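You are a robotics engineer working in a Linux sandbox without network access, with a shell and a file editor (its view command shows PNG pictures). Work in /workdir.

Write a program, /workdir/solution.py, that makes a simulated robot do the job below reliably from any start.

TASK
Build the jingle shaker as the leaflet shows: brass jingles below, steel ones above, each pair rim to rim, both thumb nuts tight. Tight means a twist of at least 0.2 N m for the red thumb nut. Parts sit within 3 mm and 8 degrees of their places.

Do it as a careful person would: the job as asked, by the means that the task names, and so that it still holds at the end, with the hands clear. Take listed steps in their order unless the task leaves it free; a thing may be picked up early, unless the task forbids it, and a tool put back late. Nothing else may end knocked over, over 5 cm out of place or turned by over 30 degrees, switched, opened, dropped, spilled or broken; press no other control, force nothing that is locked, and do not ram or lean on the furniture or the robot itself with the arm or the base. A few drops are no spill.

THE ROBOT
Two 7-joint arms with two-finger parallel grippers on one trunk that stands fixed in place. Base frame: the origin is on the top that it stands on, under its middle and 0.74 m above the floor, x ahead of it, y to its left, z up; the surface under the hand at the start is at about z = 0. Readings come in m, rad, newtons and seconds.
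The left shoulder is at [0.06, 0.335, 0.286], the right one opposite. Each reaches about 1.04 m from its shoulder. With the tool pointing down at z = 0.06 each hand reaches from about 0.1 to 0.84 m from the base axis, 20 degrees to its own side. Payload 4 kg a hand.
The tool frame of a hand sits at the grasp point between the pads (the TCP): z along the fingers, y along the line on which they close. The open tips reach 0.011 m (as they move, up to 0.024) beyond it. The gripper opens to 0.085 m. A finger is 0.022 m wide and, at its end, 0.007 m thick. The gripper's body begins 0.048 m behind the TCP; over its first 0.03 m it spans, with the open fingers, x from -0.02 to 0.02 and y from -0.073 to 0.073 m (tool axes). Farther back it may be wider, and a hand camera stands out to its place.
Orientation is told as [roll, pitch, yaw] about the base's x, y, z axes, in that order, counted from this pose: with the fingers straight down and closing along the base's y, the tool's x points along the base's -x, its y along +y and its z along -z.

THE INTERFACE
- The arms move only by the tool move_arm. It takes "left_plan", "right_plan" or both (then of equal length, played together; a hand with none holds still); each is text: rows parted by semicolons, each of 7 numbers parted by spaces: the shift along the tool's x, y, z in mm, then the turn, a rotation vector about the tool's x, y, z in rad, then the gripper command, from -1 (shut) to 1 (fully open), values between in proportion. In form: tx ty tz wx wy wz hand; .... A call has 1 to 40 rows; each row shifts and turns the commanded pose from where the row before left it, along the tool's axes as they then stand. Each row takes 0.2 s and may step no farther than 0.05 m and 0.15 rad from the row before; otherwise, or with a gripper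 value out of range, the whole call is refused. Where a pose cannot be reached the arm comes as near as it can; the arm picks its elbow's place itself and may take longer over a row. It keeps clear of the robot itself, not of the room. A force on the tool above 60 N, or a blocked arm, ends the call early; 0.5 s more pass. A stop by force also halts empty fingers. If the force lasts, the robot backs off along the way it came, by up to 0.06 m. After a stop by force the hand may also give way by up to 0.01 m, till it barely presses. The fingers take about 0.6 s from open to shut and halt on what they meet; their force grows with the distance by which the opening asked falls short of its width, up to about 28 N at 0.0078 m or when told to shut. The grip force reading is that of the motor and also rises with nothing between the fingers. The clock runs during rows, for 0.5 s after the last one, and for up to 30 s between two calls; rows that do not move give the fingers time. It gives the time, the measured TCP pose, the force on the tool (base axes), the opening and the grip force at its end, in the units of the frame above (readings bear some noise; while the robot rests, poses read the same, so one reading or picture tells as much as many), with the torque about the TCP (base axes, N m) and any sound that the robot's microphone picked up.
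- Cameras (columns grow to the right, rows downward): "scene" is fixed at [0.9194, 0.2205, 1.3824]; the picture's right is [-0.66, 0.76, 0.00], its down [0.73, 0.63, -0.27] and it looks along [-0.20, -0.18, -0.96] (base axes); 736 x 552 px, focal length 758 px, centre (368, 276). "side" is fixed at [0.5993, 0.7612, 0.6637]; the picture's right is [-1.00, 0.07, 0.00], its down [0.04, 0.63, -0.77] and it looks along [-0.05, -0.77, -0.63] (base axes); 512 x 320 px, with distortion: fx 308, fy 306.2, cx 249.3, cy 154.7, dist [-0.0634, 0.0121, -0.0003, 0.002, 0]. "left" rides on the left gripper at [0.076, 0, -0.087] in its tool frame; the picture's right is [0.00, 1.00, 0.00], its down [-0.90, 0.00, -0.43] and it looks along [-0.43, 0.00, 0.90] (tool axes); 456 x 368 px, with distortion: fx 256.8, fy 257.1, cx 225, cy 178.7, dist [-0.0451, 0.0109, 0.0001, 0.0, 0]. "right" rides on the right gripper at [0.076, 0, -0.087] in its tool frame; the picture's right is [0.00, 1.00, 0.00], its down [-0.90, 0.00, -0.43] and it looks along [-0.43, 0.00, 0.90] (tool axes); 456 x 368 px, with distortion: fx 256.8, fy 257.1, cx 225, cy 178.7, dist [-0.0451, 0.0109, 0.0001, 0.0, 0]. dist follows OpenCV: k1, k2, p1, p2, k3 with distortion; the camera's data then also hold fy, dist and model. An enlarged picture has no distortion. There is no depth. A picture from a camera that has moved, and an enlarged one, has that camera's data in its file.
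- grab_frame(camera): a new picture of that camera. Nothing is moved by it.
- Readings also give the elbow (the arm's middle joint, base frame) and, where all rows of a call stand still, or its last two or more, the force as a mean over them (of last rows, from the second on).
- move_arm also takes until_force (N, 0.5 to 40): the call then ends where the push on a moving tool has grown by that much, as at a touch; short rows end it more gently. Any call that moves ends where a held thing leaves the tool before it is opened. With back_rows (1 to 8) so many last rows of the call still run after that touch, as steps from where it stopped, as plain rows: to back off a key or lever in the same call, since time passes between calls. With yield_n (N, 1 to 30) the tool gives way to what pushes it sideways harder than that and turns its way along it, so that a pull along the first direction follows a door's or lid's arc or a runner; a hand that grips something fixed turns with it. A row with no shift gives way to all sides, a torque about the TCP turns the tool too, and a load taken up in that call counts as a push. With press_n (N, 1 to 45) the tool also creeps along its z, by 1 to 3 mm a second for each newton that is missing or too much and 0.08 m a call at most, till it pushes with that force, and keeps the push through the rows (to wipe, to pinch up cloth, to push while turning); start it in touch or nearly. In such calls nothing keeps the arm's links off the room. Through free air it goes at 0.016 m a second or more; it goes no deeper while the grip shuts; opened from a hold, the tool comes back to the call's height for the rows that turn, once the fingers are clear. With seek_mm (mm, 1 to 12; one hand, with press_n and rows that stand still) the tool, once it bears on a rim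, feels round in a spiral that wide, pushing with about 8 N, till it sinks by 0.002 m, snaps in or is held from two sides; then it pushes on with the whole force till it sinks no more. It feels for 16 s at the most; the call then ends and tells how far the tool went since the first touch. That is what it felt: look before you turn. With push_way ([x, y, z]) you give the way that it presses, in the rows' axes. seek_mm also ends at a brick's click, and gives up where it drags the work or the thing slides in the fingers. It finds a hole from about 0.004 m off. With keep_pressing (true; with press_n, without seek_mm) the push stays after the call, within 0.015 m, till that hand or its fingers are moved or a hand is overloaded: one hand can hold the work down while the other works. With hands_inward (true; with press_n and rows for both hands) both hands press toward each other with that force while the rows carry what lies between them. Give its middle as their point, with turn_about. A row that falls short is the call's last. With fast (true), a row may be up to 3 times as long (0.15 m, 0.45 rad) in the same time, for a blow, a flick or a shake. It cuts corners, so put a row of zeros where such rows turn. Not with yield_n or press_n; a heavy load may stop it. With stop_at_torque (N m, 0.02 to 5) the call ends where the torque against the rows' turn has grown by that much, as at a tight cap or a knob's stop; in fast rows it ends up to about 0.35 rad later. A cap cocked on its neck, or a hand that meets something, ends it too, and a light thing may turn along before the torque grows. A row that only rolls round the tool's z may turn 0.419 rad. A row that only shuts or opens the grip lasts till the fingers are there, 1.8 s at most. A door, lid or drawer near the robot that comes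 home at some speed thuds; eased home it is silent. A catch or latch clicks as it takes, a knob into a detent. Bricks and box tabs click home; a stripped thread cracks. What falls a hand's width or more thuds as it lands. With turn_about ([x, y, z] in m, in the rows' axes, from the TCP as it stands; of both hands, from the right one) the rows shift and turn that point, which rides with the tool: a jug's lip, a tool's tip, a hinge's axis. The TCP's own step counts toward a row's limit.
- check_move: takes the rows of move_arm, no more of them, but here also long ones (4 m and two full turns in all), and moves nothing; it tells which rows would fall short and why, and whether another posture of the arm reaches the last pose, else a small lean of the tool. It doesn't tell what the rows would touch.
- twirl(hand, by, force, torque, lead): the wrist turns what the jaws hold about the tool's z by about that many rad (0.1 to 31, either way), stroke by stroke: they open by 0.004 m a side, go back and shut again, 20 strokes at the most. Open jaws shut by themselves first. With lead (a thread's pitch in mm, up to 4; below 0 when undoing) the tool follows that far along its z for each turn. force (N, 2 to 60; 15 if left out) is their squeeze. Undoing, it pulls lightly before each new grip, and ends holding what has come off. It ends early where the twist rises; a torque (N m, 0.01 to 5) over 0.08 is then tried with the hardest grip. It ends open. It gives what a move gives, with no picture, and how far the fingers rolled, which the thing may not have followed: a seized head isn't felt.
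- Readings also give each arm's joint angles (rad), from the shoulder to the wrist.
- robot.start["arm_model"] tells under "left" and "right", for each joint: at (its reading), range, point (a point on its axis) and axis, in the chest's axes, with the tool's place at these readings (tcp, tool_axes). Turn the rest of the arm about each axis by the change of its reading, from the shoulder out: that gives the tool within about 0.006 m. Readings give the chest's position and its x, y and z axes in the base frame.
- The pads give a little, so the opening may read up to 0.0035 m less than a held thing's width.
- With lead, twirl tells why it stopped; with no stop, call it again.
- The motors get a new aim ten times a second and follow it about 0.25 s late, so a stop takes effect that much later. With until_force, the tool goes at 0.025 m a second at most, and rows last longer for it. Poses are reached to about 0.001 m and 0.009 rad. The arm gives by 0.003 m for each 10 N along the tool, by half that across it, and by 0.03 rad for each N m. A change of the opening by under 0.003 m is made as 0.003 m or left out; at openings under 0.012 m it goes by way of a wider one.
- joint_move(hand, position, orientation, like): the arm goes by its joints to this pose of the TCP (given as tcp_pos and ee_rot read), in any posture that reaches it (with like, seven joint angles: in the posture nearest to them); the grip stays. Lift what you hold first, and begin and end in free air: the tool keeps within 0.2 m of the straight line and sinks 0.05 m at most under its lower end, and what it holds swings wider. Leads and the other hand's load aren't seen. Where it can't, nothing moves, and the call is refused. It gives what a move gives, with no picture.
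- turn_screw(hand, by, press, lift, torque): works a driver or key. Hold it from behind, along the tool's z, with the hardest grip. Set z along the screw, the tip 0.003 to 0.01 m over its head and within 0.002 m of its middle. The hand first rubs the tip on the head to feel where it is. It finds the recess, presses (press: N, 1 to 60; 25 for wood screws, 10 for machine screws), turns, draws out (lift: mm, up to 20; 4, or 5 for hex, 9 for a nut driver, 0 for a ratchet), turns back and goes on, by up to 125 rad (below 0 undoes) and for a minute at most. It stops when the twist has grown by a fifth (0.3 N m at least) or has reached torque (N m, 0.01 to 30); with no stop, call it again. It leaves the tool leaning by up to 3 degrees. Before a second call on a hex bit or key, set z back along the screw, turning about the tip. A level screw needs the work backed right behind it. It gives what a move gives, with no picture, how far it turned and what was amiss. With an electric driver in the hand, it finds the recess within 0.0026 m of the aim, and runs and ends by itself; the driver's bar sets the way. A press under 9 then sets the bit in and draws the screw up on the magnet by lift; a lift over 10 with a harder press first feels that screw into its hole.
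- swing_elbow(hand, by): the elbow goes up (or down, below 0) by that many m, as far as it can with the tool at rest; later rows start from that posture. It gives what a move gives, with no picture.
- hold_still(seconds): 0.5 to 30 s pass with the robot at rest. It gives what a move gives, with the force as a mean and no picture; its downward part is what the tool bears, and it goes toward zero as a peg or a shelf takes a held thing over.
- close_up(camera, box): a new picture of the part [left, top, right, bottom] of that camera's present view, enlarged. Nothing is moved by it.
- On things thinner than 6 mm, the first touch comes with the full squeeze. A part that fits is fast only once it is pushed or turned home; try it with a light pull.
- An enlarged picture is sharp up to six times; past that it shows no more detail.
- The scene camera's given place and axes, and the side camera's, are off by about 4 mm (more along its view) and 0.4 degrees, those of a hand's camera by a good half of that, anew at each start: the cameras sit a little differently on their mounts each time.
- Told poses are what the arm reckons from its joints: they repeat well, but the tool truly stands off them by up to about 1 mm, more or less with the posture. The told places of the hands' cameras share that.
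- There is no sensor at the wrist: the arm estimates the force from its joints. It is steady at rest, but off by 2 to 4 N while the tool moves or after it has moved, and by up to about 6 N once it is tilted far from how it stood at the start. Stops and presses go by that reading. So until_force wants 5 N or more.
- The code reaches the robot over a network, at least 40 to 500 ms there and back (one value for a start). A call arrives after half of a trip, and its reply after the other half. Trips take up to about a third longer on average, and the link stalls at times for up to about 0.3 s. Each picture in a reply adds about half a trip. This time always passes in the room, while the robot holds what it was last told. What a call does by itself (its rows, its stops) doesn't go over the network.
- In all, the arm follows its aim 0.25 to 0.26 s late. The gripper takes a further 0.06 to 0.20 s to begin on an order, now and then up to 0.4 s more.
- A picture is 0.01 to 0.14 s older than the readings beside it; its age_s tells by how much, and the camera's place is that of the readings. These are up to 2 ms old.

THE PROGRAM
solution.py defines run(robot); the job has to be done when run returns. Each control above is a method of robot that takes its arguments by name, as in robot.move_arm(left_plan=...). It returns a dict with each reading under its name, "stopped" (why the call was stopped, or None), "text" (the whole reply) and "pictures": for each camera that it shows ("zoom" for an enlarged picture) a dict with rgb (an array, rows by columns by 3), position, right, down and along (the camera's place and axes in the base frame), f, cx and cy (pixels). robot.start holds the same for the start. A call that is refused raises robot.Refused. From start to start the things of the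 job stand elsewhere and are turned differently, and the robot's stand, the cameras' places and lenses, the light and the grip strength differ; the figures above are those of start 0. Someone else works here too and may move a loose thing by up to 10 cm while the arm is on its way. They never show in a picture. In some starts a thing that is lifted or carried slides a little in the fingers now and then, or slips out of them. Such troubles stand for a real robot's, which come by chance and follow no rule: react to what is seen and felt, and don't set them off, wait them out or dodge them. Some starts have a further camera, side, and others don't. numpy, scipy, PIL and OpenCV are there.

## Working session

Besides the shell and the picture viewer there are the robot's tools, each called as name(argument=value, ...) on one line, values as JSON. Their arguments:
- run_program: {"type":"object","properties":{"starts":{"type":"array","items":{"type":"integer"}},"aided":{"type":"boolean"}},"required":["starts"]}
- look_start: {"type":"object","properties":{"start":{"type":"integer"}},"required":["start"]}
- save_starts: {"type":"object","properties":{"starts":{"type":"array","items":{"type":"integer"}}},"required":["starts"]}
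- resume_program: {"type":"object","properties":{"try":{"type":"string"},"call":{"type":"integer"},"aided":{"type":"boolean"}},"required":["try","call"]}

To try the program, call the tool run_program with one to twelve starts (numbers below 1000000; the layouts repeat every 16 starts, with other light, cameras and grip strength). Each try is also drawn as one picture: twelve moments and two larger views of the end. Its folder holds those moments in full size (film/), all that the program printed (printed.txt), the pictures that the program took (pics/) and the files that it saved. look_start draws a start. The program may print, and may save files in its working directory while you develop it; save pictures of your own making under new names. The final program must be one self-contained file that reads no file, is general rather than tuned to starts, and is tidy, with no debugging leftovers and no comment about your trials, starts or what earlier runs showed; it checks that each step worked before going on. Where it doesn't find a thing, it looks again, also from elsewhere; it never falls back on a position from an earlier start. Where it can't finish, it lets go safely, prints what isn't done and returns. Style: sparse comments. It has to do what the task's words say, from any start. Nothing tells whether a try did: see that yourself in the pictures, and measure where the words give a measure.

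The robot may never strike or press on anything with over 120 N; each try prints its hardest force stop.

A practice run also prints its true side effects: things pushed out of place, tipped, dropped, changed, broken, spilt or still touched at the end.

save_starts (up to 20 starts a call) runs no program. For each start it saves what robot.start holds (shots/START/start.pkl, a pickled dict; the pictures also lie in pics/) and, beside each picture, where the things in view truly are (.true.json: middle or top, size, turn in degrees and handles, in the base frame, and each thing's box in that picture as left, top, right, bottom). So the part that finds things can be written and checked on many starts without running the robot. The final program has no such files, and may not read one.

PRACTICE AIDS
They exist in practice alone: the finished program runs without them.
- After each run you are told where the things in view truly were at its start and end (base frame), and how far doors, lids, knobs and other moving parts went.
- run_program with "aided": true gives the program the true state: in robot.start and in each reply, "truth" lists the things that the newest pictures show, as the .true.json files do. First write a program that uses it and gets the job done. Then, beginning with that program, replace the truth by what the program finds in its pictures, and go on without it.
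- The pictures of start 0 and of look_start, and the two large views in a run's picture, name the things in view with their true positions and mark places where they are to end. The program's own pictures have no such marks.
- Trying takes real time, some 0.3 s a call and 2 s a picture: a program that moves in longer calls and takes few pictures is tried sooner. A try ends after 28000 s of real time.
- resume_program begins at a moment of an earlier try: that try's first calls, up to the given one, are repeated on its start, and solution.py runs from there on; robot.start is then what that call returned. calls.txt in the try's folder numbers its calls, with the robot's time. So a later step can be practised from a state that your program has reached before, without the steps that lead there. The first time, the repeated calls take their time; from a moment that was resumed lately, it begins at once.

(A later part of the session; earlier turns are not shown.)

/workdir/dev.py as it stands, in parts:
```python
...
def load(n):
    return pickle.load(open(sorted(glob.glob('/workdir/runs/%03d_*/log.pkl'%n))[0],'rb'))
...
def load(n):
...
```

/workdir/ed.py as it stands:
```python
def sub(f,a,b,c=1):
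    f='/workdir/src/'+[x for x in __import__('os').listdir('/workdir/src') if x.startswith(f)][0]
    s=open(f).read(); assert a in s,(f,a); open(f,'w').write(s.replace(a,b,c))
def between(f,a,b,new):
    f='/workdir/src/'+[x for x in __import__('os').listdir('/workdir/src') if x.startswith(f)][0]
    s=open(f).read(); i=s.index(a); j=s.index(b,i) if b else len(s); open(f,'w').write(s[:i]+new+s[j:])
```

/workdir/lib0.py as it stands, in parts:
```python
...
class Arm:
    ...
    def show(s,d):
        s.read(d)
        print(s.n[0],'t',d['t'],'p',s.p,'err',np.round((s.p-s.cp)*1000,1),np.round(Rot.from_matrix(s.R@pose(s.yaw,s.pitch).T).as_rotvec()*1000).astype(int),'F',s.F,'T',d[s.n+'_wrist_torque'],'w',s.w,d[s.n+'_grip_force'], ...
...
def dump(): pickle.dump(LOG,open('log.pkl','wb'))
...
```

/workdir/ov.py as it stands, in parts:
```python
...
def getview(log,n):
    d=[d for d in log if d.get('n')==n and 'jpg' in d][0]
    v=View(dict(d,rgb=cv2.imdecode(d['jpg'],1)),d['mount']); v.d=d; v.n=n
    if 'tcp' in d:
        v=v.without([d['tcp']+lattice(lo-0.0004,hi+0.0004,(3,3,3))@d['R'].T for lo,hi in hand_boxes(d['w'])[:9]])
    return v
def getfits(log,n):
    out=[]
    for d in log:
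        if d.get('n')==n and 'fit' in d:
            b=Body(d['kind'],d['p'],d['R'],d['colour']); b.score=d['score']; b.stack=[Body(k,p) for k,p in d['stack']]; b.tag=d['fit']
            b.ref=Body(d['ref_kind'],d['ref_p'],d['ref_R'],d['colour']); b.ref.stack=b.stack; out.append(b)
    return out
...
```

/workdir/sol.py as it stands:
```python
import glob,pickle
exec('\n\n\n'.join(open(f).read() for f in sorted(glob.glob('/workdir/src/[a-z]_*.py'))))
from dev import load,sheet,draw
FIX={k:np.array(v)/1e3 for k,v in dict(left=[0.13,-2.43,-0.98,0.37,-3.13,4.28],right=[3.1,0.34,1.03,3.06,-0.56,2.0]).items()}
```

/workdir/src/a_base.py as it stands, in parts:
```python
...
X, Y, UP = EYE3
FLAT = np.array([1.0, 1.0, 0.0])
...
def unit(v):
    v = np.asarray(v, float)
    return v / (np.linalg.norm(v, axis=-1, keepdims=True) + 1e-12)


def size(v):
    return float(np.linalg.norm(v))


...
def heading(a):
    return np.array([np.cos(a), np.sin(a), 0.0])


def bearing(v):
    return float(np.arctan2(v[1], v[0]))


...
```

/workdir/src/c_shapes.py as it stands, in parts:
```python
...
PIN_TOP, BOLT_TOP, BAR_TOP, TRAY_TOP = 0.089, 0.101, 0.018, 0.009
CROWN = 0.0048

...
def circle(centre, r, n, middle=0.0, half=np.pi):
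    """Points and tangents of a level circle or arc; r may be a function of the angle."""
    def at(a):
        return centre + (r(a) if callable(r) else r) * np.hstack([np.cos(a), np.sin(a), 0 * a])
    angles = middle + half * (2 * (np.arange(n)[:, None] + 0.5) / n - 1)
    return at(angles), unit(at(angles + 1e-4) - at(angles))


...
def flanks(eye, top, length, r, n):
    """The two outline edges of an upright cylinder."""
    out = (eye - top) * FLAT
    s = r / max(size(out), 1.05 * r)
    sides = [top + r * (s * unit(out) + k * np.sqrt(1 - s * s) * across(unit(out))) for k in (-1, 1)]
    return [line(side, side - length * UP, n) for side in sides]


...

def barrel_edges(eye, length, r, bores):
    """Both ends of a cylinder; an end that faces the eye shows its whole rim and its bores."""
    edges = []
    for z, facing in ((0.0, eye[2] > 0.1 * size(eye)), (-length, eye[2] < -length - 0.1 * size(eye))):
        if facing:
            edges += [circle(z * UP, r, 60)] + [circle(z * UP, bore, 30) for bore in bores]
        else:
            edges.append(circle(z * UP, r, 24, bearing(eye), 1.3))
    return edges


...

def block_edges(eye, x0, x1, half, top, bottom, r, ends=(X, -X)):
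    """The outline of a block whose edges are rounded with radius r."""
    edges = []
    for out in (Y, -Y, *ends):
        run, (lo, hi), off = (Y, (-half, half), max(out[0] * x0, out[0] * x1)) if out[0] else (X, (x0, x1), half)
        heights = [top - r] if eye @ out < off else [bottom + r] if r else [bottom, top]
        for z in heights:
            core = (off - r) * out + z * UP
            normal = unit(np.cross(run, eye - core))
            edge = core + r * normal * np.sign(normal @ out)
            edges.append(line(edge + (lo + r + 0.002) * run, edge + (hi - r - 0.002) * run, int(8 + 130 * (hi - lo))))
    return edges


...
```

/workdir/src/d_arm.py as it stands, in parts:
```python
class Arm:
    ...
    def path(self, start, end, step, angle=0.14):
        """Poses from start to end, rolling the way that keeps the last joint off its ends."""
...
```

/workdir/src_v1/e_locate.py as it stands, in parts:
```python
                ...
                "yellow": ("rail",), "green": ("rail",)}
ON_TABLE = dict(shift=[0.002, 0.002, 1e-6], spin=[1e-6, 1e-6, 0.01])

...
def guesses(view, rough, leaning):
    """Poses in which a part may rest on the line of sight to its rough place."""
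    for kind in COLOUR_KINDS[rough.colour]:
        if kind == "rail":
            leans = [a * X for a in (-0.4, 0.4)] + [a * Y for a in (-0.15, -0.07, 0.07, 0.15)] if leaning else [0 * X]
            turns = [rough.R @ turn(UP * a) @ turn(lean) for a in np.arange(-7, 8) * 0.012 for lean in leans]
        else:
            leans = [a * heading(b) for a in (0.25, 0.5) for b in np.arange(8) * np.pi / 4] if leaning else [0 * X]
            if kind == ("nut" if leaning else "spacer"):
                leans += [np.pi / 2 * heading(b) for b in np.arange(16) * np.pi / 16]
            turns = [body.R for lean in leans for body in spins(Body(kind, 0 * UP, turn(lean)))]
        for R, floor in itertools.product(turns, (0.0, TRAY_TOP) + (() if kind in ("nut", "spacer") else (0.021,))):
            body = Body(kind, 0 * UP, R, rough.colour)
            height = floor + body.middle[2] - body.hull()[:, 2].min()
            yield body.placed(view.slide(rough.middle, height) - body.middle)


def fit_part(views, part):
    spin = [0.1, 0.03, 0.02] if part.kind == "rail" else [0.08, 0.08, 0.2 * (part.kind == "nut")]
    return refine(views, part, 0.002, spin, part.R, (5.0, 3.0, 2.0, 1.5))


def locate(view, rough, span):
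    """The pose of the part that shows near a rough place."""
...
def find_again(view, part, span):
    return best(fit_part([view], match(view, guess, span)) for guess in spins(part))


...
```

View /tmp/a.png

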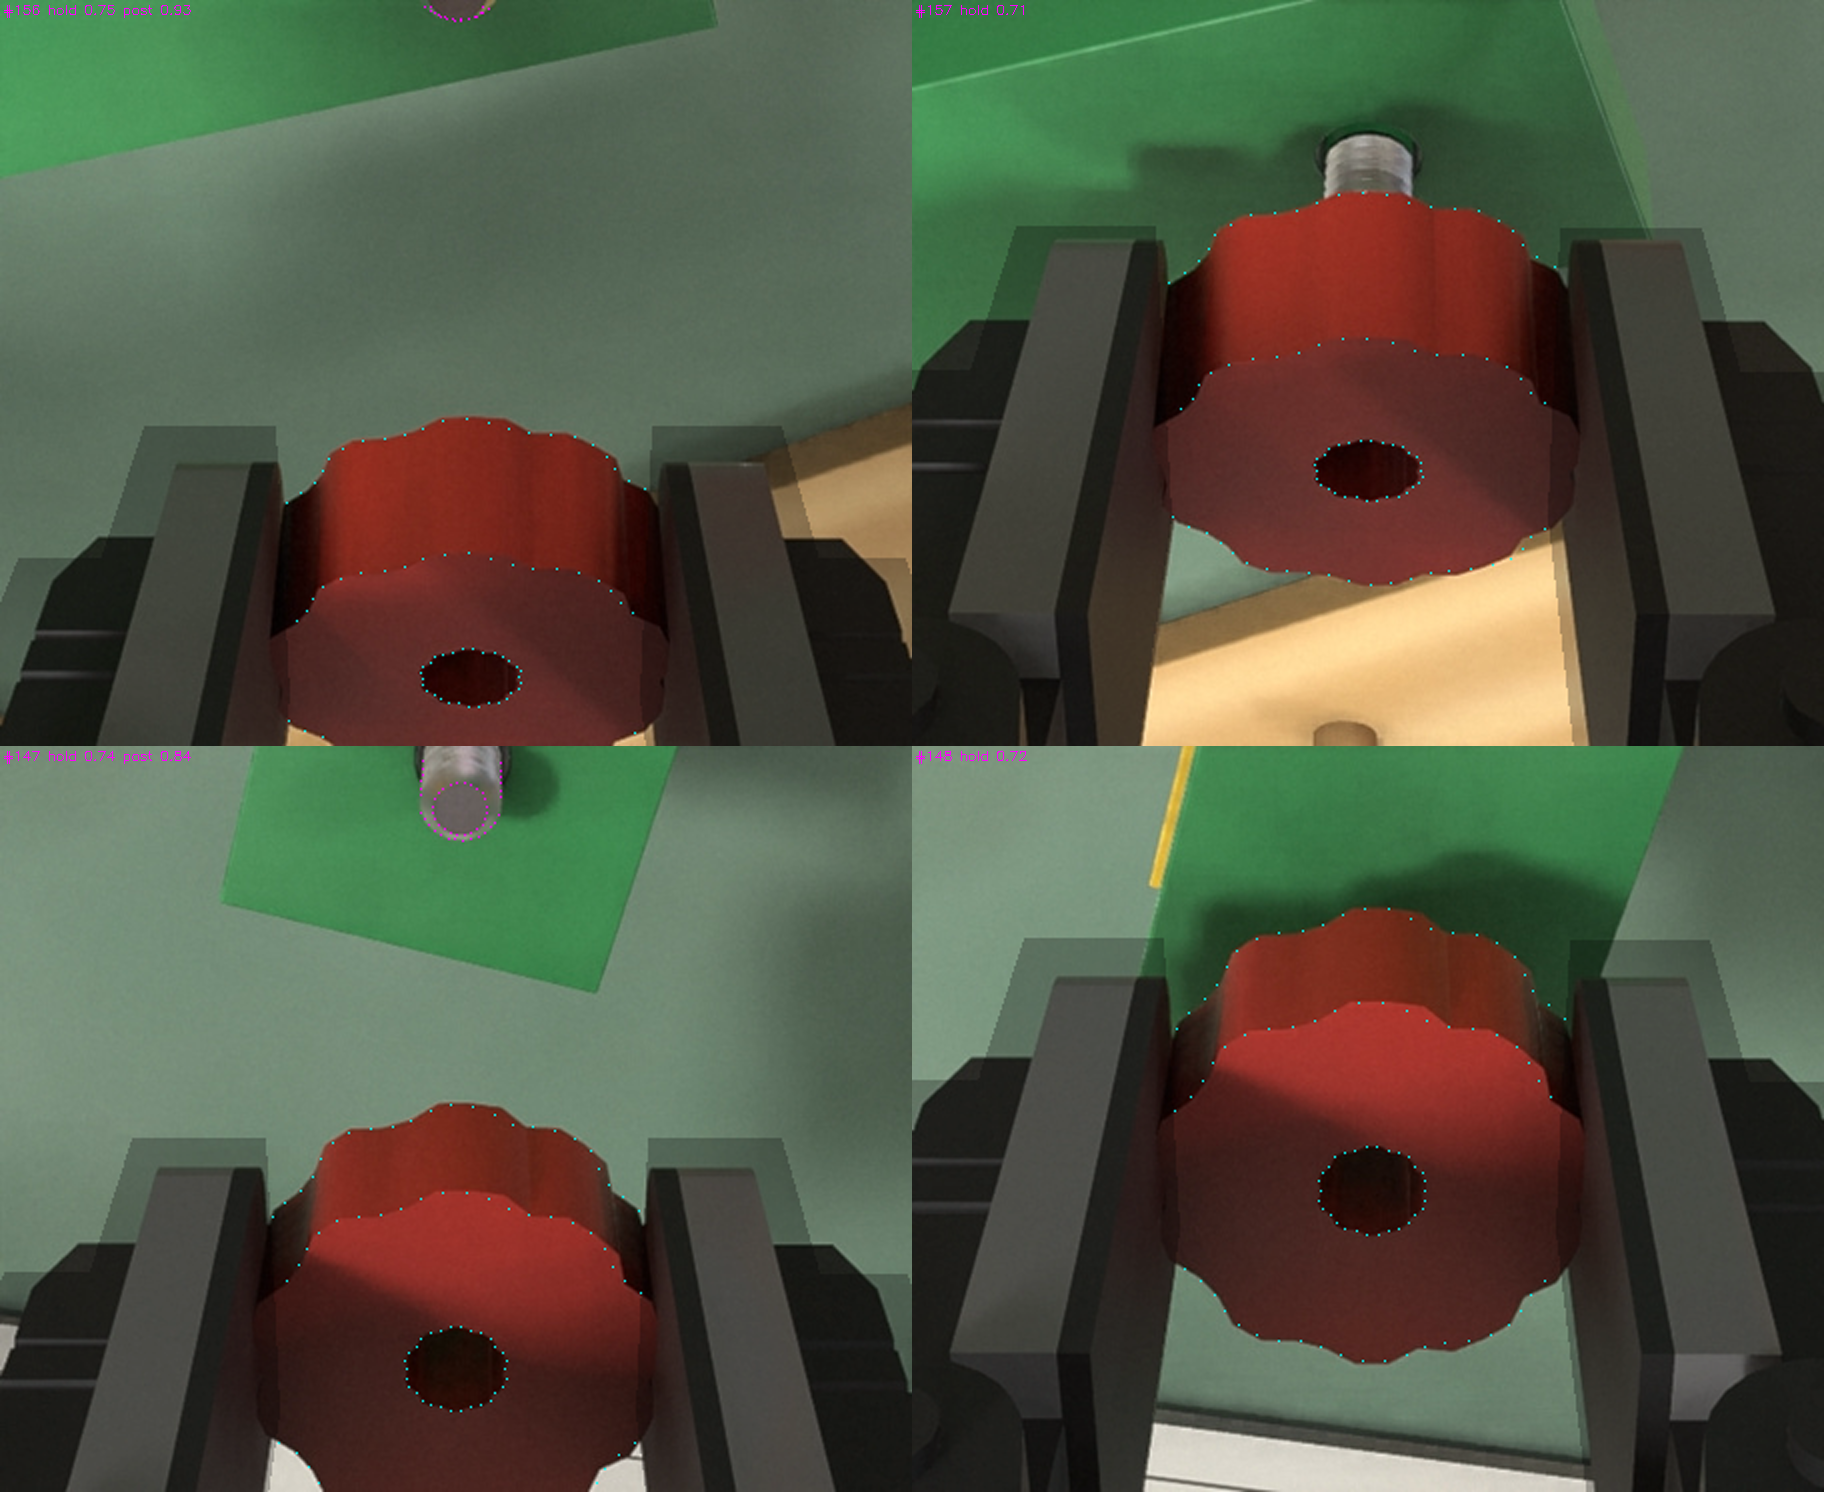

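View /tmp/b.png

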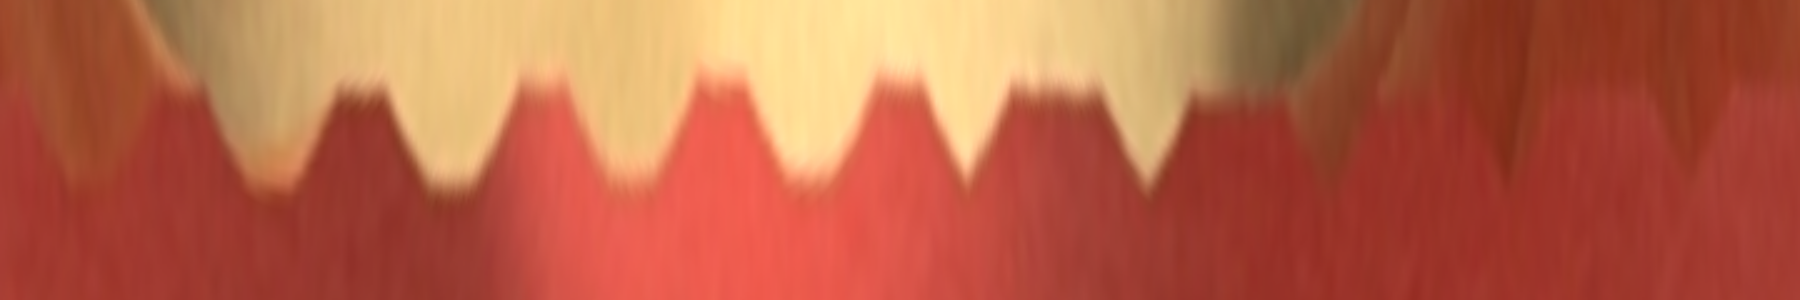

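```bash
cd /workdir && ls runs; cut -c1-330 runs/016_start6/printed.txt | tail -75
```

```text
002_start0
003_start0
005_start0
006_start0
007_start0
008_start0
009_start0
010_start0
011_start0
012_start0
013_start0
014_start0
015_start26
015_start3
015_start6
016_start6
017_start0
017_start1
017_start11
017_start12
017_start2
017_start4
017_start5
017_start8
    l 855.0 [ 0.5134 -0.0284  0.1545] e [ 1.5  0.3 -0.9] [ 1 -3 -1] F [-1.4  0.6  0.6] Tz -0.09 w 0.0389 0.1 q [ 0.6  0.8 -0.1  1.2  0.1  1.2 -1.8] ed 23 gap 114  
    l 856.0 [ 0.5122 -0.0285  0.1558] e [0.3 0.2 0.4] [ 1 -3 -1] F [ 0.   1.7 -0.4] Tz -0.08 w 0.0389 0.1 q [ 0.6  0.8 -0.1  1.2  0.1  1.2 -1.8] ed 23 gap 115  
  FIT nut #2 nut red score 0.76 [512.2 -29.9 110.8] d [ 0.3 -1.1 -1. ] tilt 0.7 
    l 857.7 [ 0.513  -0.0291  0.1421] e [ 0.8  0.8 -0.3] [ 1 -3 -1] F [-0.7  0.1  1.4] Tz 0.03 w 0.0389 0.2 q [ 0.6  0.8 -0.1  1.2  0.1  1.1 -1.8] ed 23 gap 113  
    l 859.6 [ 0.5126 -0.0298  0.124 ] e [ 0.4  0.1 -0.4] [ 1 -3 -1] F [-1.6  1.4  2.2] Tz 0.11 w 0.0389 0.1 q [ 0.6  0.8 -0.1  1.3  0.1  1.1 -1.8] ed 23 gap 111  
    l 864.5 [ 0.5119 -0.03    0.1238] e [-0.3 -0.1 -0.6] [ 2 -4 -2] F [-1.   0.4 -1.1] Tz 0.09 w 0.0267 23.6 q [ 0.2  1.  -1.   1.2  0.9  1.3  0.9] ed 178 gap 123  
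    l 866.7 [ 0.5124 -0.0303  0.1238] e [ 0.2 -0.4 -0.6] [ 2 -4 -2] F [-0.9  0.   0.8] Tz 0.09 w 0.037 0.0 q [ 0.2  1.  -1.   1.2  0.9  1.3  0.9] ed 178 gap 122  
  FIT nut #3 nut red score 0.69 [512.2 -29.6 110.1] d [ 0.2 -0.9 -0.7] tilt 0.4 
STROKE 0 3.201188425711872 3.201188425711872 held twist 0.0 None
    l 870.4 [ 0.512  -0.0303  0.1235] e [-0.2 -0.4 -0.4] [0 0 3] F [-1.8  0.2  0.3] Tz 0.15 w 0.037 0.1 q [ 1.2  1.1  1.2  1.3 -1.   1.4 -1.2] ed 206 gap 57  
    l 874.7 [ 0.5128 -0.0298  0.1237] e [ 0.6  0.1 -0.2] [-1 -3  4] F [-1.2  1.7 -0.7] Tz 0.04 w 0.0267 23.7 q [ 0.2  1.  -1.1  1.2  0.9  1.3  0.9] ed 184 gap 123  
STROKE 1 3.199183995342616 6.400372421054488 held twist 0.0 None
    l 878.9 [ 0.5128 -0.0299  0.1231] e [ 0.6  0.  -0.3] [0 0 4] F [-0.7  0.  -0.1] Tz -0.02 w 0.037 0.1 q [ 1.2  1.1  1.2  1.3 -1.   1.4 -1.2] ed 200 gap 59  
    l 882.8 [ 0.5124 -0.03    0.1225] e [ 0.2 -0.1 -0.9] [ 1 -3  3] F [-2.7  0.3 -0.5] Tz -0.06 w 0.0267 24.1 q [ 0.2  1.1 -1.1  1.2  0.9  1.4  0.8] ed 190 gap 122  
STROKE 2 3.2011861393689545 9.601558560423442 held twist 0.0 None
    l 886.3 [ 0.5121 -0.0297  0.1229] e [-0.1  0.2  0. ] [-3 -1  4] F [ 0.1  0.8 -0.5] Tz 0.04 w 0.0356 0.1 q [ 1.2  1.   1.2  1.3 -1.   1.4 -1.2] ed 198 gap 61  
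    l 891.6 [ 0.5121 -0.0298  0.1229] e [-0.1  0.1  0. ] [-1 -3  2] F [-1.   2.  -0.1] Tz -0.1 w 0.0267 23.8 q [ 0.2  1.1 -1.1  1.2  1.   1.4  0.8] ed 197 gap 122  
STROKE 3 3.202189492519146 12.803748052942588 held twist 0.0 None
    l 895.4 [ 0.5122 -0.0304  0.1227] e [-0.  -0.5  0.3] [4 4 3] F [-2.3  0.2  0.7] Tz 0.03 w 0.0356 0.1 q [ 1.2  1.   1.2  1.3 -0.9  1.4 -1.2] ed 189 gap 62  
    l 898.9 [ 0.513  -0.0298  0.123 ] e [0.8 0.1 0.6] [-2 -3 -2] F [-2.8 -0.1 -0.5] Tz 0.04 w 0.0267 24.0 q [ 0.2  1.1 -1.2  1.2  1.   1.4  0.8] ed 203 gap 123  
STROKE 4 3.205172716525833 16.00892076946842 held twist 0.0 None
    l 903.1 [ 0.5132 -0.0297  0.1216] e [ 1.   0.2 -0.2] [-4  0  1] F [-2.3  0.9  0.8] Tz 0.0 w 0.0363 0.2 q [ 1.2  1.   1.1  1.3 -0.9  1.4 -1.2] ed 184 gap 65  
    l 907.8 [ 0.5124 -0.0297  0.1208] e [ 0.2  0.2 -1. ] [-1 -2  3] F [-2.2  0.4  1.1] Tz 0.13 w 0.0264 23.9 q [ 0.2  1.1 -1.2  1.2  1.   1.4  0.8] ed 209 gap 122  
    l 909.6 [ 0.5126 -0.0298  0.1216] e [ 0.4  0.1 -0.2] [0 0 3] F [-0.8  0.4  0.8] Tz 0.14 w 0.037 0.1 q [ 0.2  1.1 -1.2  1.2  1.   1.4  0.8] ed 208 gap 122  
  FIT nut #4 nut red score 0.76 [512.3 -29.5 107.5] d [ 0.4 -0.8 -2.5] tilt 0.4 
STROKE 5 3.198189975384694 19.207110744853114 held twist -0.010000000000000009 None
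    l 913.3 [ 0.5127 -0.03    0.1215] e [ 0.5 -0.1  0.2] [ 2 -3  2] F [-1.1  1.4  0.6] Tz 0.11 w 0.037 0.1 q [ 1.2  1.   1.1  1.3 -0.9  1.3 -1.2] ed 176 gap 67  
    l 916.6 [ 0.5125 -0.0295  0.1208] e [ 0.3  0.4 -0.5] [-2 -3  0] F [-3.3  0.3  0.9] Tz -0.02 w 0.0264 23.6 q [ 0.2  1.1 -1.2  1.2  1.   1.4  0.8] ed 215 gap 123  
STROKE 6 3.202173960294679 22.409284705147794 held twist 0.0 None
    l 920.3 [ 0.5125 -0.0298  0.1206] e [ 0.3  0.1 -0.2] [-5 -2 -1] F [-1.   1.   0.5] Tz 0.04 w 0.0356 0.0 q [ 1.2  1.   1.1  1.3 -0.8  1.3 -1.2] ed 173 gap 69  
    l 924.1 [ 0.5128 -0.0296  0.1203] e [ 0.6  0.3 -0.5] [-2  1  2] F [-3.  -0.1  0.6] Tz -0.03 w 0.0267 24.1 q [ 0.2  1.1 -1.3  1.2  1.1  1.4  0.8] ed 220 gap 122  
STROKE 7 3.1971860472535534 25.606470752401346 held twist 0.0 None
    l 927.7 [ 0.5127 -0.0305  0.1204] e [ 0.5 -0.6  0.1] [-4 -2  1] F [-0.2  0.8  0.3] Tz 0.06 w 0.0356 0.0 q [ 1.1  1.   1.   1.3 -0.8  1.3 -1.2] ed 165 gap 71  
    l 932.3 [ 0.5131 -0.0301  0.1197] e [ 0.9 -0.2 -0.6] [-4 -2  2] F [-1.4  1.1 -0.3] Tz 0.14 w 0.0267 23.8 q [ 0.2  1.2 -1.3  1.2  1.1  1.4  0.8] ed 225 gap 122  
STROKE 8 3.1991885814146874 28.805659333816035 held twist 0.0 None
    l 936.6 [ 0.5128 -0.0304  0.1196] e [ 0.6 -0.5 -0.2] [-4  0 -4] F [-1.9  1.5 -0.6] Tz 0.07 w 0.036 0.1 q [ 1.1  1.   1.   1.3 -0.8  1.3 -1.2] ed 159 gap 73  
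    l 940.8 [ 0.5123 -0.0295  0.1196] e [ 0.1  0.4 -0.2] [-2 -4  1] F [-1.2  0.5 -0.3] Tz 0.01 w 0.0267 23.7 q [ 0.2  1.2 -1.3  1.2  1.1  1.5  0.8] ed 231 gap 122  
STROKE 9 3.1951931420586024 32.00085247587464 held twist 0.0 None
    l 945.1 [ 0.5125 -0.0293  0.1192] e [ 0.3  0.6 -0.1] [-3 -1  1] F [-1.4  1.1  0.7] Tz 0.09 w 0.036 0.1 q [ 1.1  0.9  0.9  1.3 -0.8  1.3 -1.3] ed 154 gap 75  
    l 948.5 [ 0.5126 -0.0294  0.1185] e [ 0.4  0.5 -0.8] [-1 -2  2] F [-2.5 -1.5  0.3] Tz 0.16 w 0.0267 23.9 q [ 0.2  1.2 -1.3  1.2  1.1  1.5  0.7] ed 238 gap 122  
STROKE 10 3.199188670889484 35.20004114676412 held twist 0.0 None
    l 952.0 [ 0.5127 -0.0302  0.1186] e [ 0.5 -0.3 -0.2] [-2  1  1] F [-1.3  1.   1.2] Tz 0.15 w 0.036 0.0 q [ 1.1  0.9  0.9  1.3 -0.7  1.3 -1.3] ed 147 gap 76  
    l 956.3 [ 0.5145 -0.0288  0.1186] e [ 2.3  1.1 -0.2] [ 3 -1  8] F [-2.1  1.4 -0.2] Tz -0.01 w 0.0267 23.5 q [ 0.2  1.2 -1.3  1.2  1.1  1.5  0.8] ed 234 gap 122 stopped in row 9 (left hand): the torque grew by the amount asked; the commanded pose is n 
    l 957.7 [ 0.5145 -0.0288  0.1186] e [0. 0. 0.] [0 0 0] F [-2.1  1.  -0.3] Tz 0.07 w 0.0363 0.0 q [ 0.2  1.2 -1.3  1.2  1.1  1.5  0.8] ed 233 gap 122  
  FIT nut #5 nut red score 0.79 [512.9 -31.7 104.5] d [ 0.9 -3.  -3. ] tilt 0.6 
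STROKE 11 3.1931818364454365 38.393222983209554 held twist -0.08 stopped in row 9 (left hand): the torque grew by the amount asked; the commanded pose is now the measured one
    l 961.5 [ 0.5119 -0.03    0.1184] e [-0.3 -0.1 -0.2] [-3 -2  6] F [-1.3  1.3 -0.2] Tz 0.12 w 0.0363 0.1 q [ 1.1  0.9  0.9  1.3 -0.8  1.3 -1.3] ed 151 gap 76  
    l 962.9 [ 0.5126 -0.0297  0.1186] e [ 0.4  0.2 -0. ] [-2 -4  6] F [1.  0.7 0.6] Tz 0.1 w 0.0267 23.9 q [ 1.1  0.9  0.9  1.3 -0.8  1.3 -1.3] ed 151 gap 76  
  FIT nut #6 nut red score 0.79 [512.5 -30.1 105.2] d [ 0.6 -1.3  0.7] tilt 0.9 
    l 965.0 [ 0.5125 -0.03    0.1186] e [ 0.3 -0.1 -0. ] [-1 -5 13] F [-0.7  1.2  0.6] Tz 0.27 w 0.0267 23.6 q [ 1.1  0.9  0.9  1.3 -0.7  1.2 -1.2] ed 145 gap 77  
    l 966.2 [ 0.5125 -0.03    0.1186] e [ 0.3 -0.1 -0. ] [-1 -5 11] F [-1.1  1.   0.7] Tz 0.2 w 0.0267 24.1 q [ 1.1  0.9  0.9  1.3 -0.7  1.2 -1.2] ed 145 gap 77  
    l 967.7 [ 0.5125 -0.0301  0.1187] e [ 0.3 -0.2  0.1] [-2 -6  2] F [-0.8  1.5  0.9] Tz 0.1 w 0.0356 0.1 q [ 1.1  0.9  0.9  1.3 -0.7  1.2 -1.1] ed 144 gap 77  
  FIT nut #7 nut red score 0.78 [512.2 -30.6 105. ] d [ 0.3 -1.8 -0.3] tilt 0.7 
FINAL 0.15 0.3 0.15400860596317553 held 0.17 0.1 None nut angle [0.15251654078753318, 0.1542825725241862]
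    l 969.8 [ 0.5125 -0.0301  0.1186] e [ 0.3 -0.2 -0. ] [-2 -6  2] F [-0.7  1.6  1.1] Tz 0.09 w 0.0267 23.9 q [ 1.1  0.9  0.9  1.3 -0.7  1.2 -1.1] ed 144 gap 77  
  FIT nut #8 nut red score 0.79 [512.5 -30.4 105.2] d [ 0.7 -1.6  0.2] tilt 0.8 
    l 972.9 [ 0.5121 -0.0302  0.1185] e [-0.1 -0.3 -0.1] [-3  0 16] F [-1.6 -1.2  1.4] Tz 0.3 w 0.0267 23.6 q [ 1.1  0.9  0.8  1.3 -0.7  1.2 -0.9] ed 130 gap 81  
    l 974.1 [ 0.5123 -0.0301  0.1185] e [ 0.1 -0.2 -0.1] [-3  0 12] F [-1.2 -0.1  1.4] Tz 0.25 w 0.0267 23.4 q [ 1.1  0.9  0.8  1.3 -0.7  1.2 -0.9] ed 130 gap 81  
    l 975.6 [ 0.5124 -0.0299  0.1184] e [ 0.2  0.  -0.2] [-3  0  2] F [-0.7  1.7  1.2] Tz 0.05 w 0.036 0.1 q [ 1.1  0.9  0.8  1.3 -0.7  1.2 -0.9] ed 131 gap 81  
  FIT nut #9 nut red score 0.77 [512.3 -30.2 105.2] d [ 0.4 -1.4 -0. ] tilt 0.7 
FINAL 0.3 0.35 0.2999821178046579 held 0.25 0.2 None nut angle [0.15031755753996745, 0.13168551355992775]
    l 977.4 [ 0.5124 -0.0299  0.1183] e [ 0.2  0.  -0.3] [-3  0  2] F [-0.2  1.4  1. ] Tz 0.05 w 0.0267 23.6 q [ 1.1  0.9  0.8  1.3 -0.7  1.2 -0.9] ed 131 gap 81  
  FIT nut #10 nut red score 0.76 [512.5 -29.8 105.6] d [ 0.7 -1.   0.4] tilt 0.9 
    l 981.9 [ 0.5121 -0.03    0.1182] e [-0.1 -0.1 -0.4] [-2 -2 10] F [-1.2  0.  -0.1] Tz 0.31 w 0.0267 23.9 q [ 1.   0.9  0.7  1.3 -0.6  1.2 -0.5] ed 109 gap 87  
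    l 983.1 [ 0.5121 -0.03    0.1182] e [-0.1 -0.1 -0.4] [-2 -2  6] F [-1.4  0.   0. ] Tz 0.21 w 0.0267 23.4 q [ 1.   0.9  0.7  1.3 -0.6  1.2 -0.4] ed 109 gap 87  
    l 984.6 [ 0.5121 -0.03    0.1182] e [-0.1 -0.1 -0.4] [-2 -2  6] F [-1.   0.  -0.1] Tz 0.09 w 0.0356 0.0 q [ 1.   0.9  0.7  1.3 -0.6  1.2 -0.4] ed 109 gap 87  
  FIT nut #11 nut red score 0.75 [512.2 -30.1 105.2] d [ 0.3 -1.4 -0.4] tilt 0.8 
FINAL 0.5 0.4 0.49600716850273663 held 0.22 0.12 None nut angle [0.12226435947951253, 0.11349540939815295]
    l 986.7 [ 0.5121 -0.03    0.1182] e [-0.1 -0.1 -0.4] [-2 -2  6] F [-1.1  0.   0. ] Tz 0.13 w 0.0267 23.7 q [ 1.   0.9  0.7  1.3 -0.6  1.2 -0.4] ed 109 gap 87  
  FIT nut #12 nut red score 0.76 [512.6 -30.  105.7] d [ 0.8 -1.3  0.4] tilt 1.0 
    l 989.7 [ 0.5123 -0.0304  0.1181] e [ 0.1 -0.5 -0.5] [ 1 -4  8] F [-2.4  1.   0.6] Tz 0.28 w 0.0264 24.1 q [ 1.   0.8  0.6  1.3 -0.5  1.1  0.1] ed 86 gap 93  
    l 991.0 [ 0.5123 -0.0304  0.1181] e [ 0.1 -0.5 -0.5] [ 1 -4  6] F [-2.2  1.   0.6] Tz 0.25 w 0.0264 24.3 q [ 1.   0.8  0.6  1.3 -0.5  1.1  0.1] ed 86 gap 93  
    l 992.6 [ 0.5123 -0.0304  0.1181] e [ 0.1 -0.5 -0.5] [ 1 -4  6] F [-2.4  1.5  0.7] Tz 0.13 w 0.0356 0.1 q [ 1.   0.8  0.6  1.3 -0.5  1.1  0.1] ed 86 gap 93  
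  FIT nut #13 nut red score 0.73 [512.6 -30.2 105.2] d [ 0.8 -1.5 -0.5] tilt 1.0 
FINAL 0.6 0.6 0.6001835443871942 held 0.15000000000000002 0.12 None nut angle [0.1007370774695393, 0.09584767122773852]
```

```bash
cd /workdir && grep -h -i "twirl\|rolled" runs/01[0-5]*/printed.txt runs/00*/printed.txt | cut -c1-420 | head -30; for r in 0 1 2 4 5 8 11 12; do echo $r $(grep -m3 -E "^    l .* w 0.0(19|31|26)" runs/017_start$r/printed.txt | sed 's/.* w \([0-9.]* [0-9.]*\).*/\1/' | tr '\n' ' ') R $(grep -m2 -E "^    r .* w 0.026" runs/017_start$r/printed.txt | sed 's/.* w \([0-9.]* [0-9.]*\).*/\1/'| tr '\n' ' '); done
```

```text
    l 1084.2 [0.4065 0.0354 0.1246] e 0 0 F [-1.1  1.3  0.6] Tz 0.04 w 0.0395 0.0 q [ 0.8  0.6  0.1  1.8 -0.1  0.8 -0. ] ey 0.18  {'fingers rolled': 6.004, 'strokes': 3}
    l 1116.8 [0.4067 0.0351 0.1235] e 0 0 F [-0.4  1.3  1.2] Tz 0.03 w 0.0409 0.0 q [ 0.2  0.7 -0.8  1.7  0.6  1.   2.2] ey 0.28  {'fingers rolled': 6.004, 'strokes': 3}
    l 1149.1 [0.4072 0.036  0.1225] e 0 0 F [-0.2  0.5  0.6] Tz 0.04 w 0.0409 0.0 q [ 0.2  0.7 -0.8  1.7  0.6  1.   1.9] ey 0.28  {'fingers rolled': 6.004, 'strokes': 3}
    l 1182.2 [0.4071 0.0357 0.1217] e 0 0 F [0.4 1.6 1. ] Tz -0.08 w 0.0409 0.1 q [ 0.3  0.7 -0.7  1.7  0.6  0.9  1.7] ey 0.27  {'fingers rolled': 6.004, 'strokes': 4}
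    l 1215.0 [0.4073 0.0358 0.121 ] e 0 0 F [-0.2  1.8  0.6] Tz 0.05 w 0.0409 0.1 q [ 0.3  0.7 -0.6  1.7  0.5  0.9  1.4] ey 0.26  {'fingers rolled': 6.004, 'strokes': 4}
    l 1247.9 [0.407  0.0361 0.1202] e 0 0 F [-0.5  0.7  1.3] Tz -0.01 w 0.0409 0.1 q [ 0.3  0.6 -0.6  1.8  0.5  0.9  1.2] ey 0.26  {'fingers rolled': 6.004, 'strokes': 4}
    l 1278.1 [0.407  0.0353 0.12  ] e 0 0 F [-0.2  0.2  1.5] Tz -0.09 w 0.0409 0.1 q [ 0.4  0.6 -0.5  1.8  0.4  0.8  1. ] ey 0.25  {'fingers rolled': 2.566, 'strokes': 4}
fingers rolled: 2.566
    l 1351.3 [0.4102 0.0393 0.1188] e 0 0 F [0.1 1.2 1.6] Tz -0.03 w 0.0389 0.1 q [ 0.5  0.6 -0.3  1.7  0.2  0.8 -0.3] ey 0.23  {'fingers rolled': 4.206, 'strokes': 4}
fingers rolled: 4.206
    l 1423.5 [0.4115 0.0423 0.118 ] e 0 0 F [ 0.4 -0.3  2. ] Tz -0.01 w 0.0389 0.0 q [ 0.3  0.6 -0.5  1.7  0.4  0.9 -0.5] ey 0.26  {'fingers rolled': 3.927, 'strokes': 4}
fingers rolled: 3.927
    r 1483.6 [ 0.5871 -0.0858  0.1258] e 0 0 F [0.4 2.3 0.3] Tz -0.08 w 0.0395 0.0 q [-2.4 -0.9 -2.3  1.2 -0.7  1.3  0.2] ey -0.08  {'fingers rolled': 6.004, 'strokes': 3}
    r 1526.3 [ 0.5866 -0.0858  0.1268] e 0 0 F [ 0.3 -0.2  0.8] Tz -0.07 w 0.0403 0.1 q [-2.3 -1.  -2.2  1.2 -0.8  1.3  0.6] ey -0.07  {'fingers rolled': 6.004, 'strokes': 5}
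    r 1584.4 [ 0.5867 -0.0855  0.1283] e 0 0 F [ 3.3  3.1 -0.7] Tz -0.07 w 0.0403 0.2 q [-2.3 -1.  -2.   1.2 -0.9  1.4  0.8] ey -0.04  {'fingers rolled': 6.004, 'strokes': 6}
    r 1623.4 [ 0.5865 -0.0851  0.1281] e 0 0 F [ 2.3 -1.4 -1.4] Tz 0.01 w 0.0395 0.0 q [-2.5 -0.9 -2.5  1.2 -0.5  1.2  2.9] ey -0.11  {'fingers rolled': 6.004, 'strokes': 5}
    r 1663.0 [ 0.5857 -0.0856  0.1268] e 0 0 F [2.  1.6 1.4] Tz -0.18 w 0.04 0.1 q [-2.4 -0.9 -2.4  1.2 -0.6  1.3  2.2] ey -0.09  {'fingers rolled': 6.004, 'strokes': 5}
    r 1710.4 [ 0.5868 -0.0861  0.1258] e 0 0 F [ 1.1 -0.1 -0.2] Tz -0.09 w 0.0409 0.1 q [-2.4 -1.  -2.2  1.2 -0.7  1.4  1.5] ey -0.07  {'fingers rolled': 6.004, 'strokes': 5}
    r 1749.1 [ 0.5867 -0.0856  0.126 ] e 0 0 F [1.2 0.3 0.2] Tz -0.11 w 0.0409 0.0 q [-2.4 -1.  -2.3  1.1 -0.7  1.4  1.8] ey -0.08  {'fingers rolled': 2.566, 'strokes': 3}
fingers rolled: 2.566
    r 832.6 [0.3845 0.0074 0.1228] e 0 0 F [-0.7 -0.7 -0.4] Tz -0.03 w 0.0409 0.1 q [ 1.2  0.6  0.6  1.7 -0.5  0.9 -2.6] ed 99 gap 57  {'fingers rolled': 6.196, 'strokes': 3}
    r 865.3 [0.3844 0.0075 0.122 ] e 0 0 F [-0.6 -2.1  0.8] Tz -0.08 w 0.0409 0.1 q [ 1.2  0.7  0.7  1.7 -0.5  1.  -2.5] ed 107 gap 56  {'fingers rolled': 6.196, 'strokes': 3}
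    r 897.4 [0.3846 0.0066 0.122 ] e 0 0 F [-0.9 -1.9  0.9] Tz -0.04 w 0.0409 0.1 q [ 1.2  0.6  0.6  1.7 -0.4  0.9 -2.4] ed 93 gap 58  {'fingers rolled': 6.196, 'strokes': 3}
    r 930.2 [0.3844 0.0074 0.1195] e 0 0 F [ 0.8 -0.2 -0.1] Tz -0.07 w 0.0409 0.0 q [ 1.2  0.7  0.7  1.7 -0.5  0.9 -2.3] ed 102 gap 57  {'fingers rolled': 6.196, 'strokes': 3}
    r 962.7 [0.384 0.008 0.119] e 0 0 F [-0.3 -1.7  0.6] Tz 0.0 w 0.0409 0.1 q [ 1.2  0.6  0.6  1.7 -0.4  0.9 -2.3] ed 88 gap 58  {'fingers rolled': 6.196, 'strokes': 3}
    r 995.6 [0.3846 0.0071 0.1181] e 0 0 F [ 0.3 -0.6 -0.4] Tz -0.1 w 0.0409 0.1 q [ 1.2  0.6  0.6  1.7 -0.4  0.9 -2.2] ed 95 gap 57  {'fingers rolled': 6.196, 'strokes': 3}
    r 1033.1 [0.3813 0.0109 0.119 ] e 0 0 F [-0.8  0.  -0.4] Tz -0.13 w 0.0403 0.0 q [ 1.1  0.6  0.5  1.7 -0.4  0.9 -2.2] ed 76 gap 59  {'fingers rolled': 6.196, 'strokes': 3}
    r 1072.2 [0.3816 0.0122 0.1201] e 0 0 F [-0.5 -0.3  0.6] Tz -0.05 w 0.0397 0.1 q [ 1.2  0.6  0.5  1.7 -0.4  0.9 -2.1] ed 81 gap 58  {'fingers rolled': 6.196, 'strokes': 3}
    r 1111.8 [0.3838 0.01   0.1197] e 0 0 F [-0.7  0.7  0.2] Tz 0.05 w 0.04 0.1 q [ 1.1  0.6  0.4  1.7 -0.3  0.9 -2. ] ed 67 gap 60  {'fingers rolled': 6.196, 'strokes': 3}
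    r 1161.8 [0.3778 0.0187 0.1203] e 0 0 F [-0.3 -0.2 -0.2] Tz -0.07 w 0.0409 0.1 q [ 0.7  0.6 -0.3  1.7  0.2  0.9  0.7] ed 46 gap 62  {'fingers rolled': 6.196, 'strokes': 5}
0 0.0196 27.8 0.0196 27.5 0.0196 27.9 R 0.0269 27.7 0.0269 28.3
1 0.0197 36.8 0.0197 35.8 0.0197 35.9 R 0.0267 35.8 0.0267 35.7
2 0.0196 31.4 0.0196 32.1 0.0196 31.8 R 0.0264 31.9 0.0264 32.0
4 0.0198 38.7 0.0198 39.1 0.0198 39.1 R 0.0262 38.9 0.0262 38.5
5 0.0268 23.0 0.0268 22.9 0.0268 23.0 R 0.0264 22.2 0.0264 23.2
8 0.0195 29.8 0.0195 29.5 0.0195 29.9 R 0.0269 30.1 0.0269 29.4
11 0.0196 30.6 0.0196 31.1 0.0196 30.9 R
12 0.0195 20.0 0.0195 19.3 0.0195 19.6 R 0.0267 19.6 0.0267 19.1
```

```bash
cd /workdir && cp -r src src_v2 && python - <<'E'
from ed import *
between('c_','def barrel_edges','def block_edges','''def faces(eye, length):
    """Whether the top and the bottom of a cylinder show."""
    return eye[2] > 0.1 * size(eye), eye[2] < -length - 0.1 * size(eye)


def spacer_edges(eye):
    edges = flanks(eye, 0 * UP, 0.026, 0.01, 14)
    for end, shows in zip((0 * UP, -0.026 * UP), faces(eye, 0.026)):
        edges += [circle(end, 0.01, 60), circle(end, 0.00425, 30)] if shows else [circle(end, 0.01, 24, bearing(eye), 1.3)]
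    return edges


@functools.lru_cache(None)
def lobe(z, r, n, angle):
    """The stretch of a nut's rim that is alike on all its ten lobes: some of the crest, and one flank."""
    return circle(z * UP, lambda a: r * (1 - 0.446 * np.maximum(a - angle, 0)), n, angle, np.pi / 20)


def nut_edges(eye):
    angles, (top, bottom) = np.arange(10) * np.pi / 5, faces(eye, KNOB)
    edges = [lobe(z, 0.0135, 6, a) for z, shows in ((0.0, top), (-KNOB, bottom))
             for a in angles if shows or heading(a) @ unit(eye * FLAT) > 0.35]
    edges += top * [lobe(0.0, BORE, 2, a) for a in angles] + bottom * [circle(-0.015 * UP, 0.0032, 20)]
    points, tangents = circle(-0.015 * UP, COLLAR, 40)
    beyond = np.linalg.norm((points + (eye - points) * (0.015 - KNOB) / (eye[2] + 0.015)) * FLAT, axis=1) > 0.0135
    seen = bottom | beyond & (points @ (eye * FLAT) > 0)
    return edges + [(points[seen], tangents[seen])]


''')
sub('c_','CROWN = 0.0048','CROWN, KNOB, BORE, COLLAR = 0.0048, 0.0107, 0.00337, 0.009')
sub('e_','''            leans = [a * heading(b) for a in (0.25, 0.5) for b in np.arange(8) * np.pi / 4] if leaning else [0 * X]
            if kind == ("nut" if leaning else "spacer"):
                leans += [np.pi / 2 * heading(b) for b in np.arange(16) * np.pi / 16]
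''','''            leans = [tilt * heading(2 * np.pi * k / n) for tilt, n in TILTS[kind][leaning] for k in range(n)]
''')
sub('e_','ON_TABLE =','''LEANING = [(0.25, 8), (0.5, 8)]
# Likely and less likely tilts of a resting part, each with the number of directions to try.
TILTS = {"cup": ([(0.0, 1)], LEANING), "dome": ([(0.0, 1)], LEANING), "spacer": ([(0.0, 1), (np.pi / 2, 17)], LEANING),
         "nut": ([(0.0, 1), (np.pi, 1)], LEANING + [(0.85, 12), (np.pi / 2, 32), (2.8, 8)])}
ON_TABLE =''')
E
cat > /tmp/v.py <<'E'
import sys,time; sys.path.insert(0,'/workdir')
import sol
from ov import *
cases=[]
for r in ('17.0','17.8','17.11','17.2','17.12','17.5'):
    log=load(r)
    for d in log:
        if 'fit' in d and d['kind']=='nut' and d['n']<166:
            v=getview(log,d['n']); b=[b for b in getfits(log,d['n']) if b.kind=='nut'][0]; cases.append((r,v,b))
pickle.dump([(r,v.d,b.tag,b.p,b.R,b.ref.p,b.ref.R,b.score) for r,v,b in cases],open('/tmp/nuts.pkl','wb'))
up=[c for c in cases if c[2].tilt<0.5 and c[2].score>0.6]
fits=[find_again(v,b,0.002) for r,v,b in up]
print('old',np.mean([b.score for _,_,b in up]),'new',np.mean([f.score for f in fits]))
for name,vals in (('KNOB',(0.0103,0.0105,0.0107,0.0109,0.0111)),('BORE',(0.0032,0.0033,0.00335,0.0034,0.0035))):
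    keep=getattr(sol,name)
    for x in vals:
        setattr(sol,name,x); F=[fit_part([v],f) for (_,v,_),f in zip(up,fits)]
        print(name,x,np.mean([f.score for f in F]).round(3),'tilt',np.median([np.degrees(f.tilt) for f in F]).round(2))
    setattr(sol,name,keep)
ly=[c for c in cases if c[2].tilt>0.5]
t=time.time(); L=[locate(v,b.ref,0.014) for _,v,b in ly[::2]]; print((time.time()-t)/len(L))
for f in L: print(f.score,f.p,np.degrees(f.tilt))
for x in (0.007,0.0075,0.008,0.0085,0.009,0.0095,0.01):
    sol.COLLAR=x; print(x,np.round([fit_part([v],f).score for (_,v,_),f in zip(ly[::2],L)],2))
E
python /tmp/v.py
```

```text
Traceback (most recent call last):
  File "/tmp/v.py", line 12, in <module>
    fits=[find_again(v,b,0.002) for r,v,b in up]
          ~~~~~~~~~~^^^^^^^^^^^
  File "<string>", line 686, in find_again
  File "<string>", line 636, in best
  File "<string>", line 686, in <genexpr>
  File "<string>", line 178, in match
  File "<string>", line 169, in project_edges
  File "<string>", line 419, in edges
  File "<string>", line 302, in nut_edges
TypeError: can't multiply sequence by non-int of type 'numpy.bool'
```

```bash
cd /workdir && python - <<'E'
from ed import *
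sub('c_','''    edges += top * [lobe(0.0, BORE, 2, a) for a in angles] + bottom * [circle(-0.015 * UP, 0.0032, 20)]
''','''    edges += [circle(-0.015 * UP, 0.0032, 20)] if bottom else [lobe(0.0, BORE, 2, a) for a in angles if top]
''')
E
time python /tmp/v.py
```

```text
old 0.7595256096467543 new 0.8902725719644177
KNOB 0.0103 0.848 tilt 0.98
KNOB 0.0105 0.87 tilt 0.74
KNOB 0.0107 0.889 tilt 0.54
KNOB 0.0109 0.902 tilt 0.39
KNOB 0.0111 0.906 tilt 0.34
BORE 0.0032 0.921 tilt 0.53
BORE 0.0033 0.922 tilt 0.54
BORE 0.00335 0.9 tilt 0.54
BORE 0.0034 0.871 tilt 0.53
BORE 0.0035 0.811 tilt 0.49
2.875505065917969
0.7387344370903094 [0.3562 0.2556 0.0196] 44.09662288898396
0.7461060324232417 [0.3561 0.2557 0.0194] 43.98107408969768
0.7383617903273241 [0.356  0.2559 0.0191] 44.03285064643773
0.7790530309795913 [0.3546 0.2671 0.0202] 44.937687542991235
0.7701963051666402 [0.3548 0.267  0.0203] 44.900729571005954
0.007 [0.75 0.74 0.75 0.8  0.79]
0.0075 [0.81 0.8  0.82 0.85 0.85]
0.008 [0.8  0.79 0.8  0.82 0.82]
0.0085 [0.73 0.74 0.73 0.75 0.75]
0.009 [0.74 0.74 0.73 0.78 0.77]
0.0095 [0.73 0.73 0.73 0.76 0.76]
0.01 [0.72 0.71 0.72 0.76 0.75]
real	0m27.360s
user	0m26.760s
sys	0m0.796s
```

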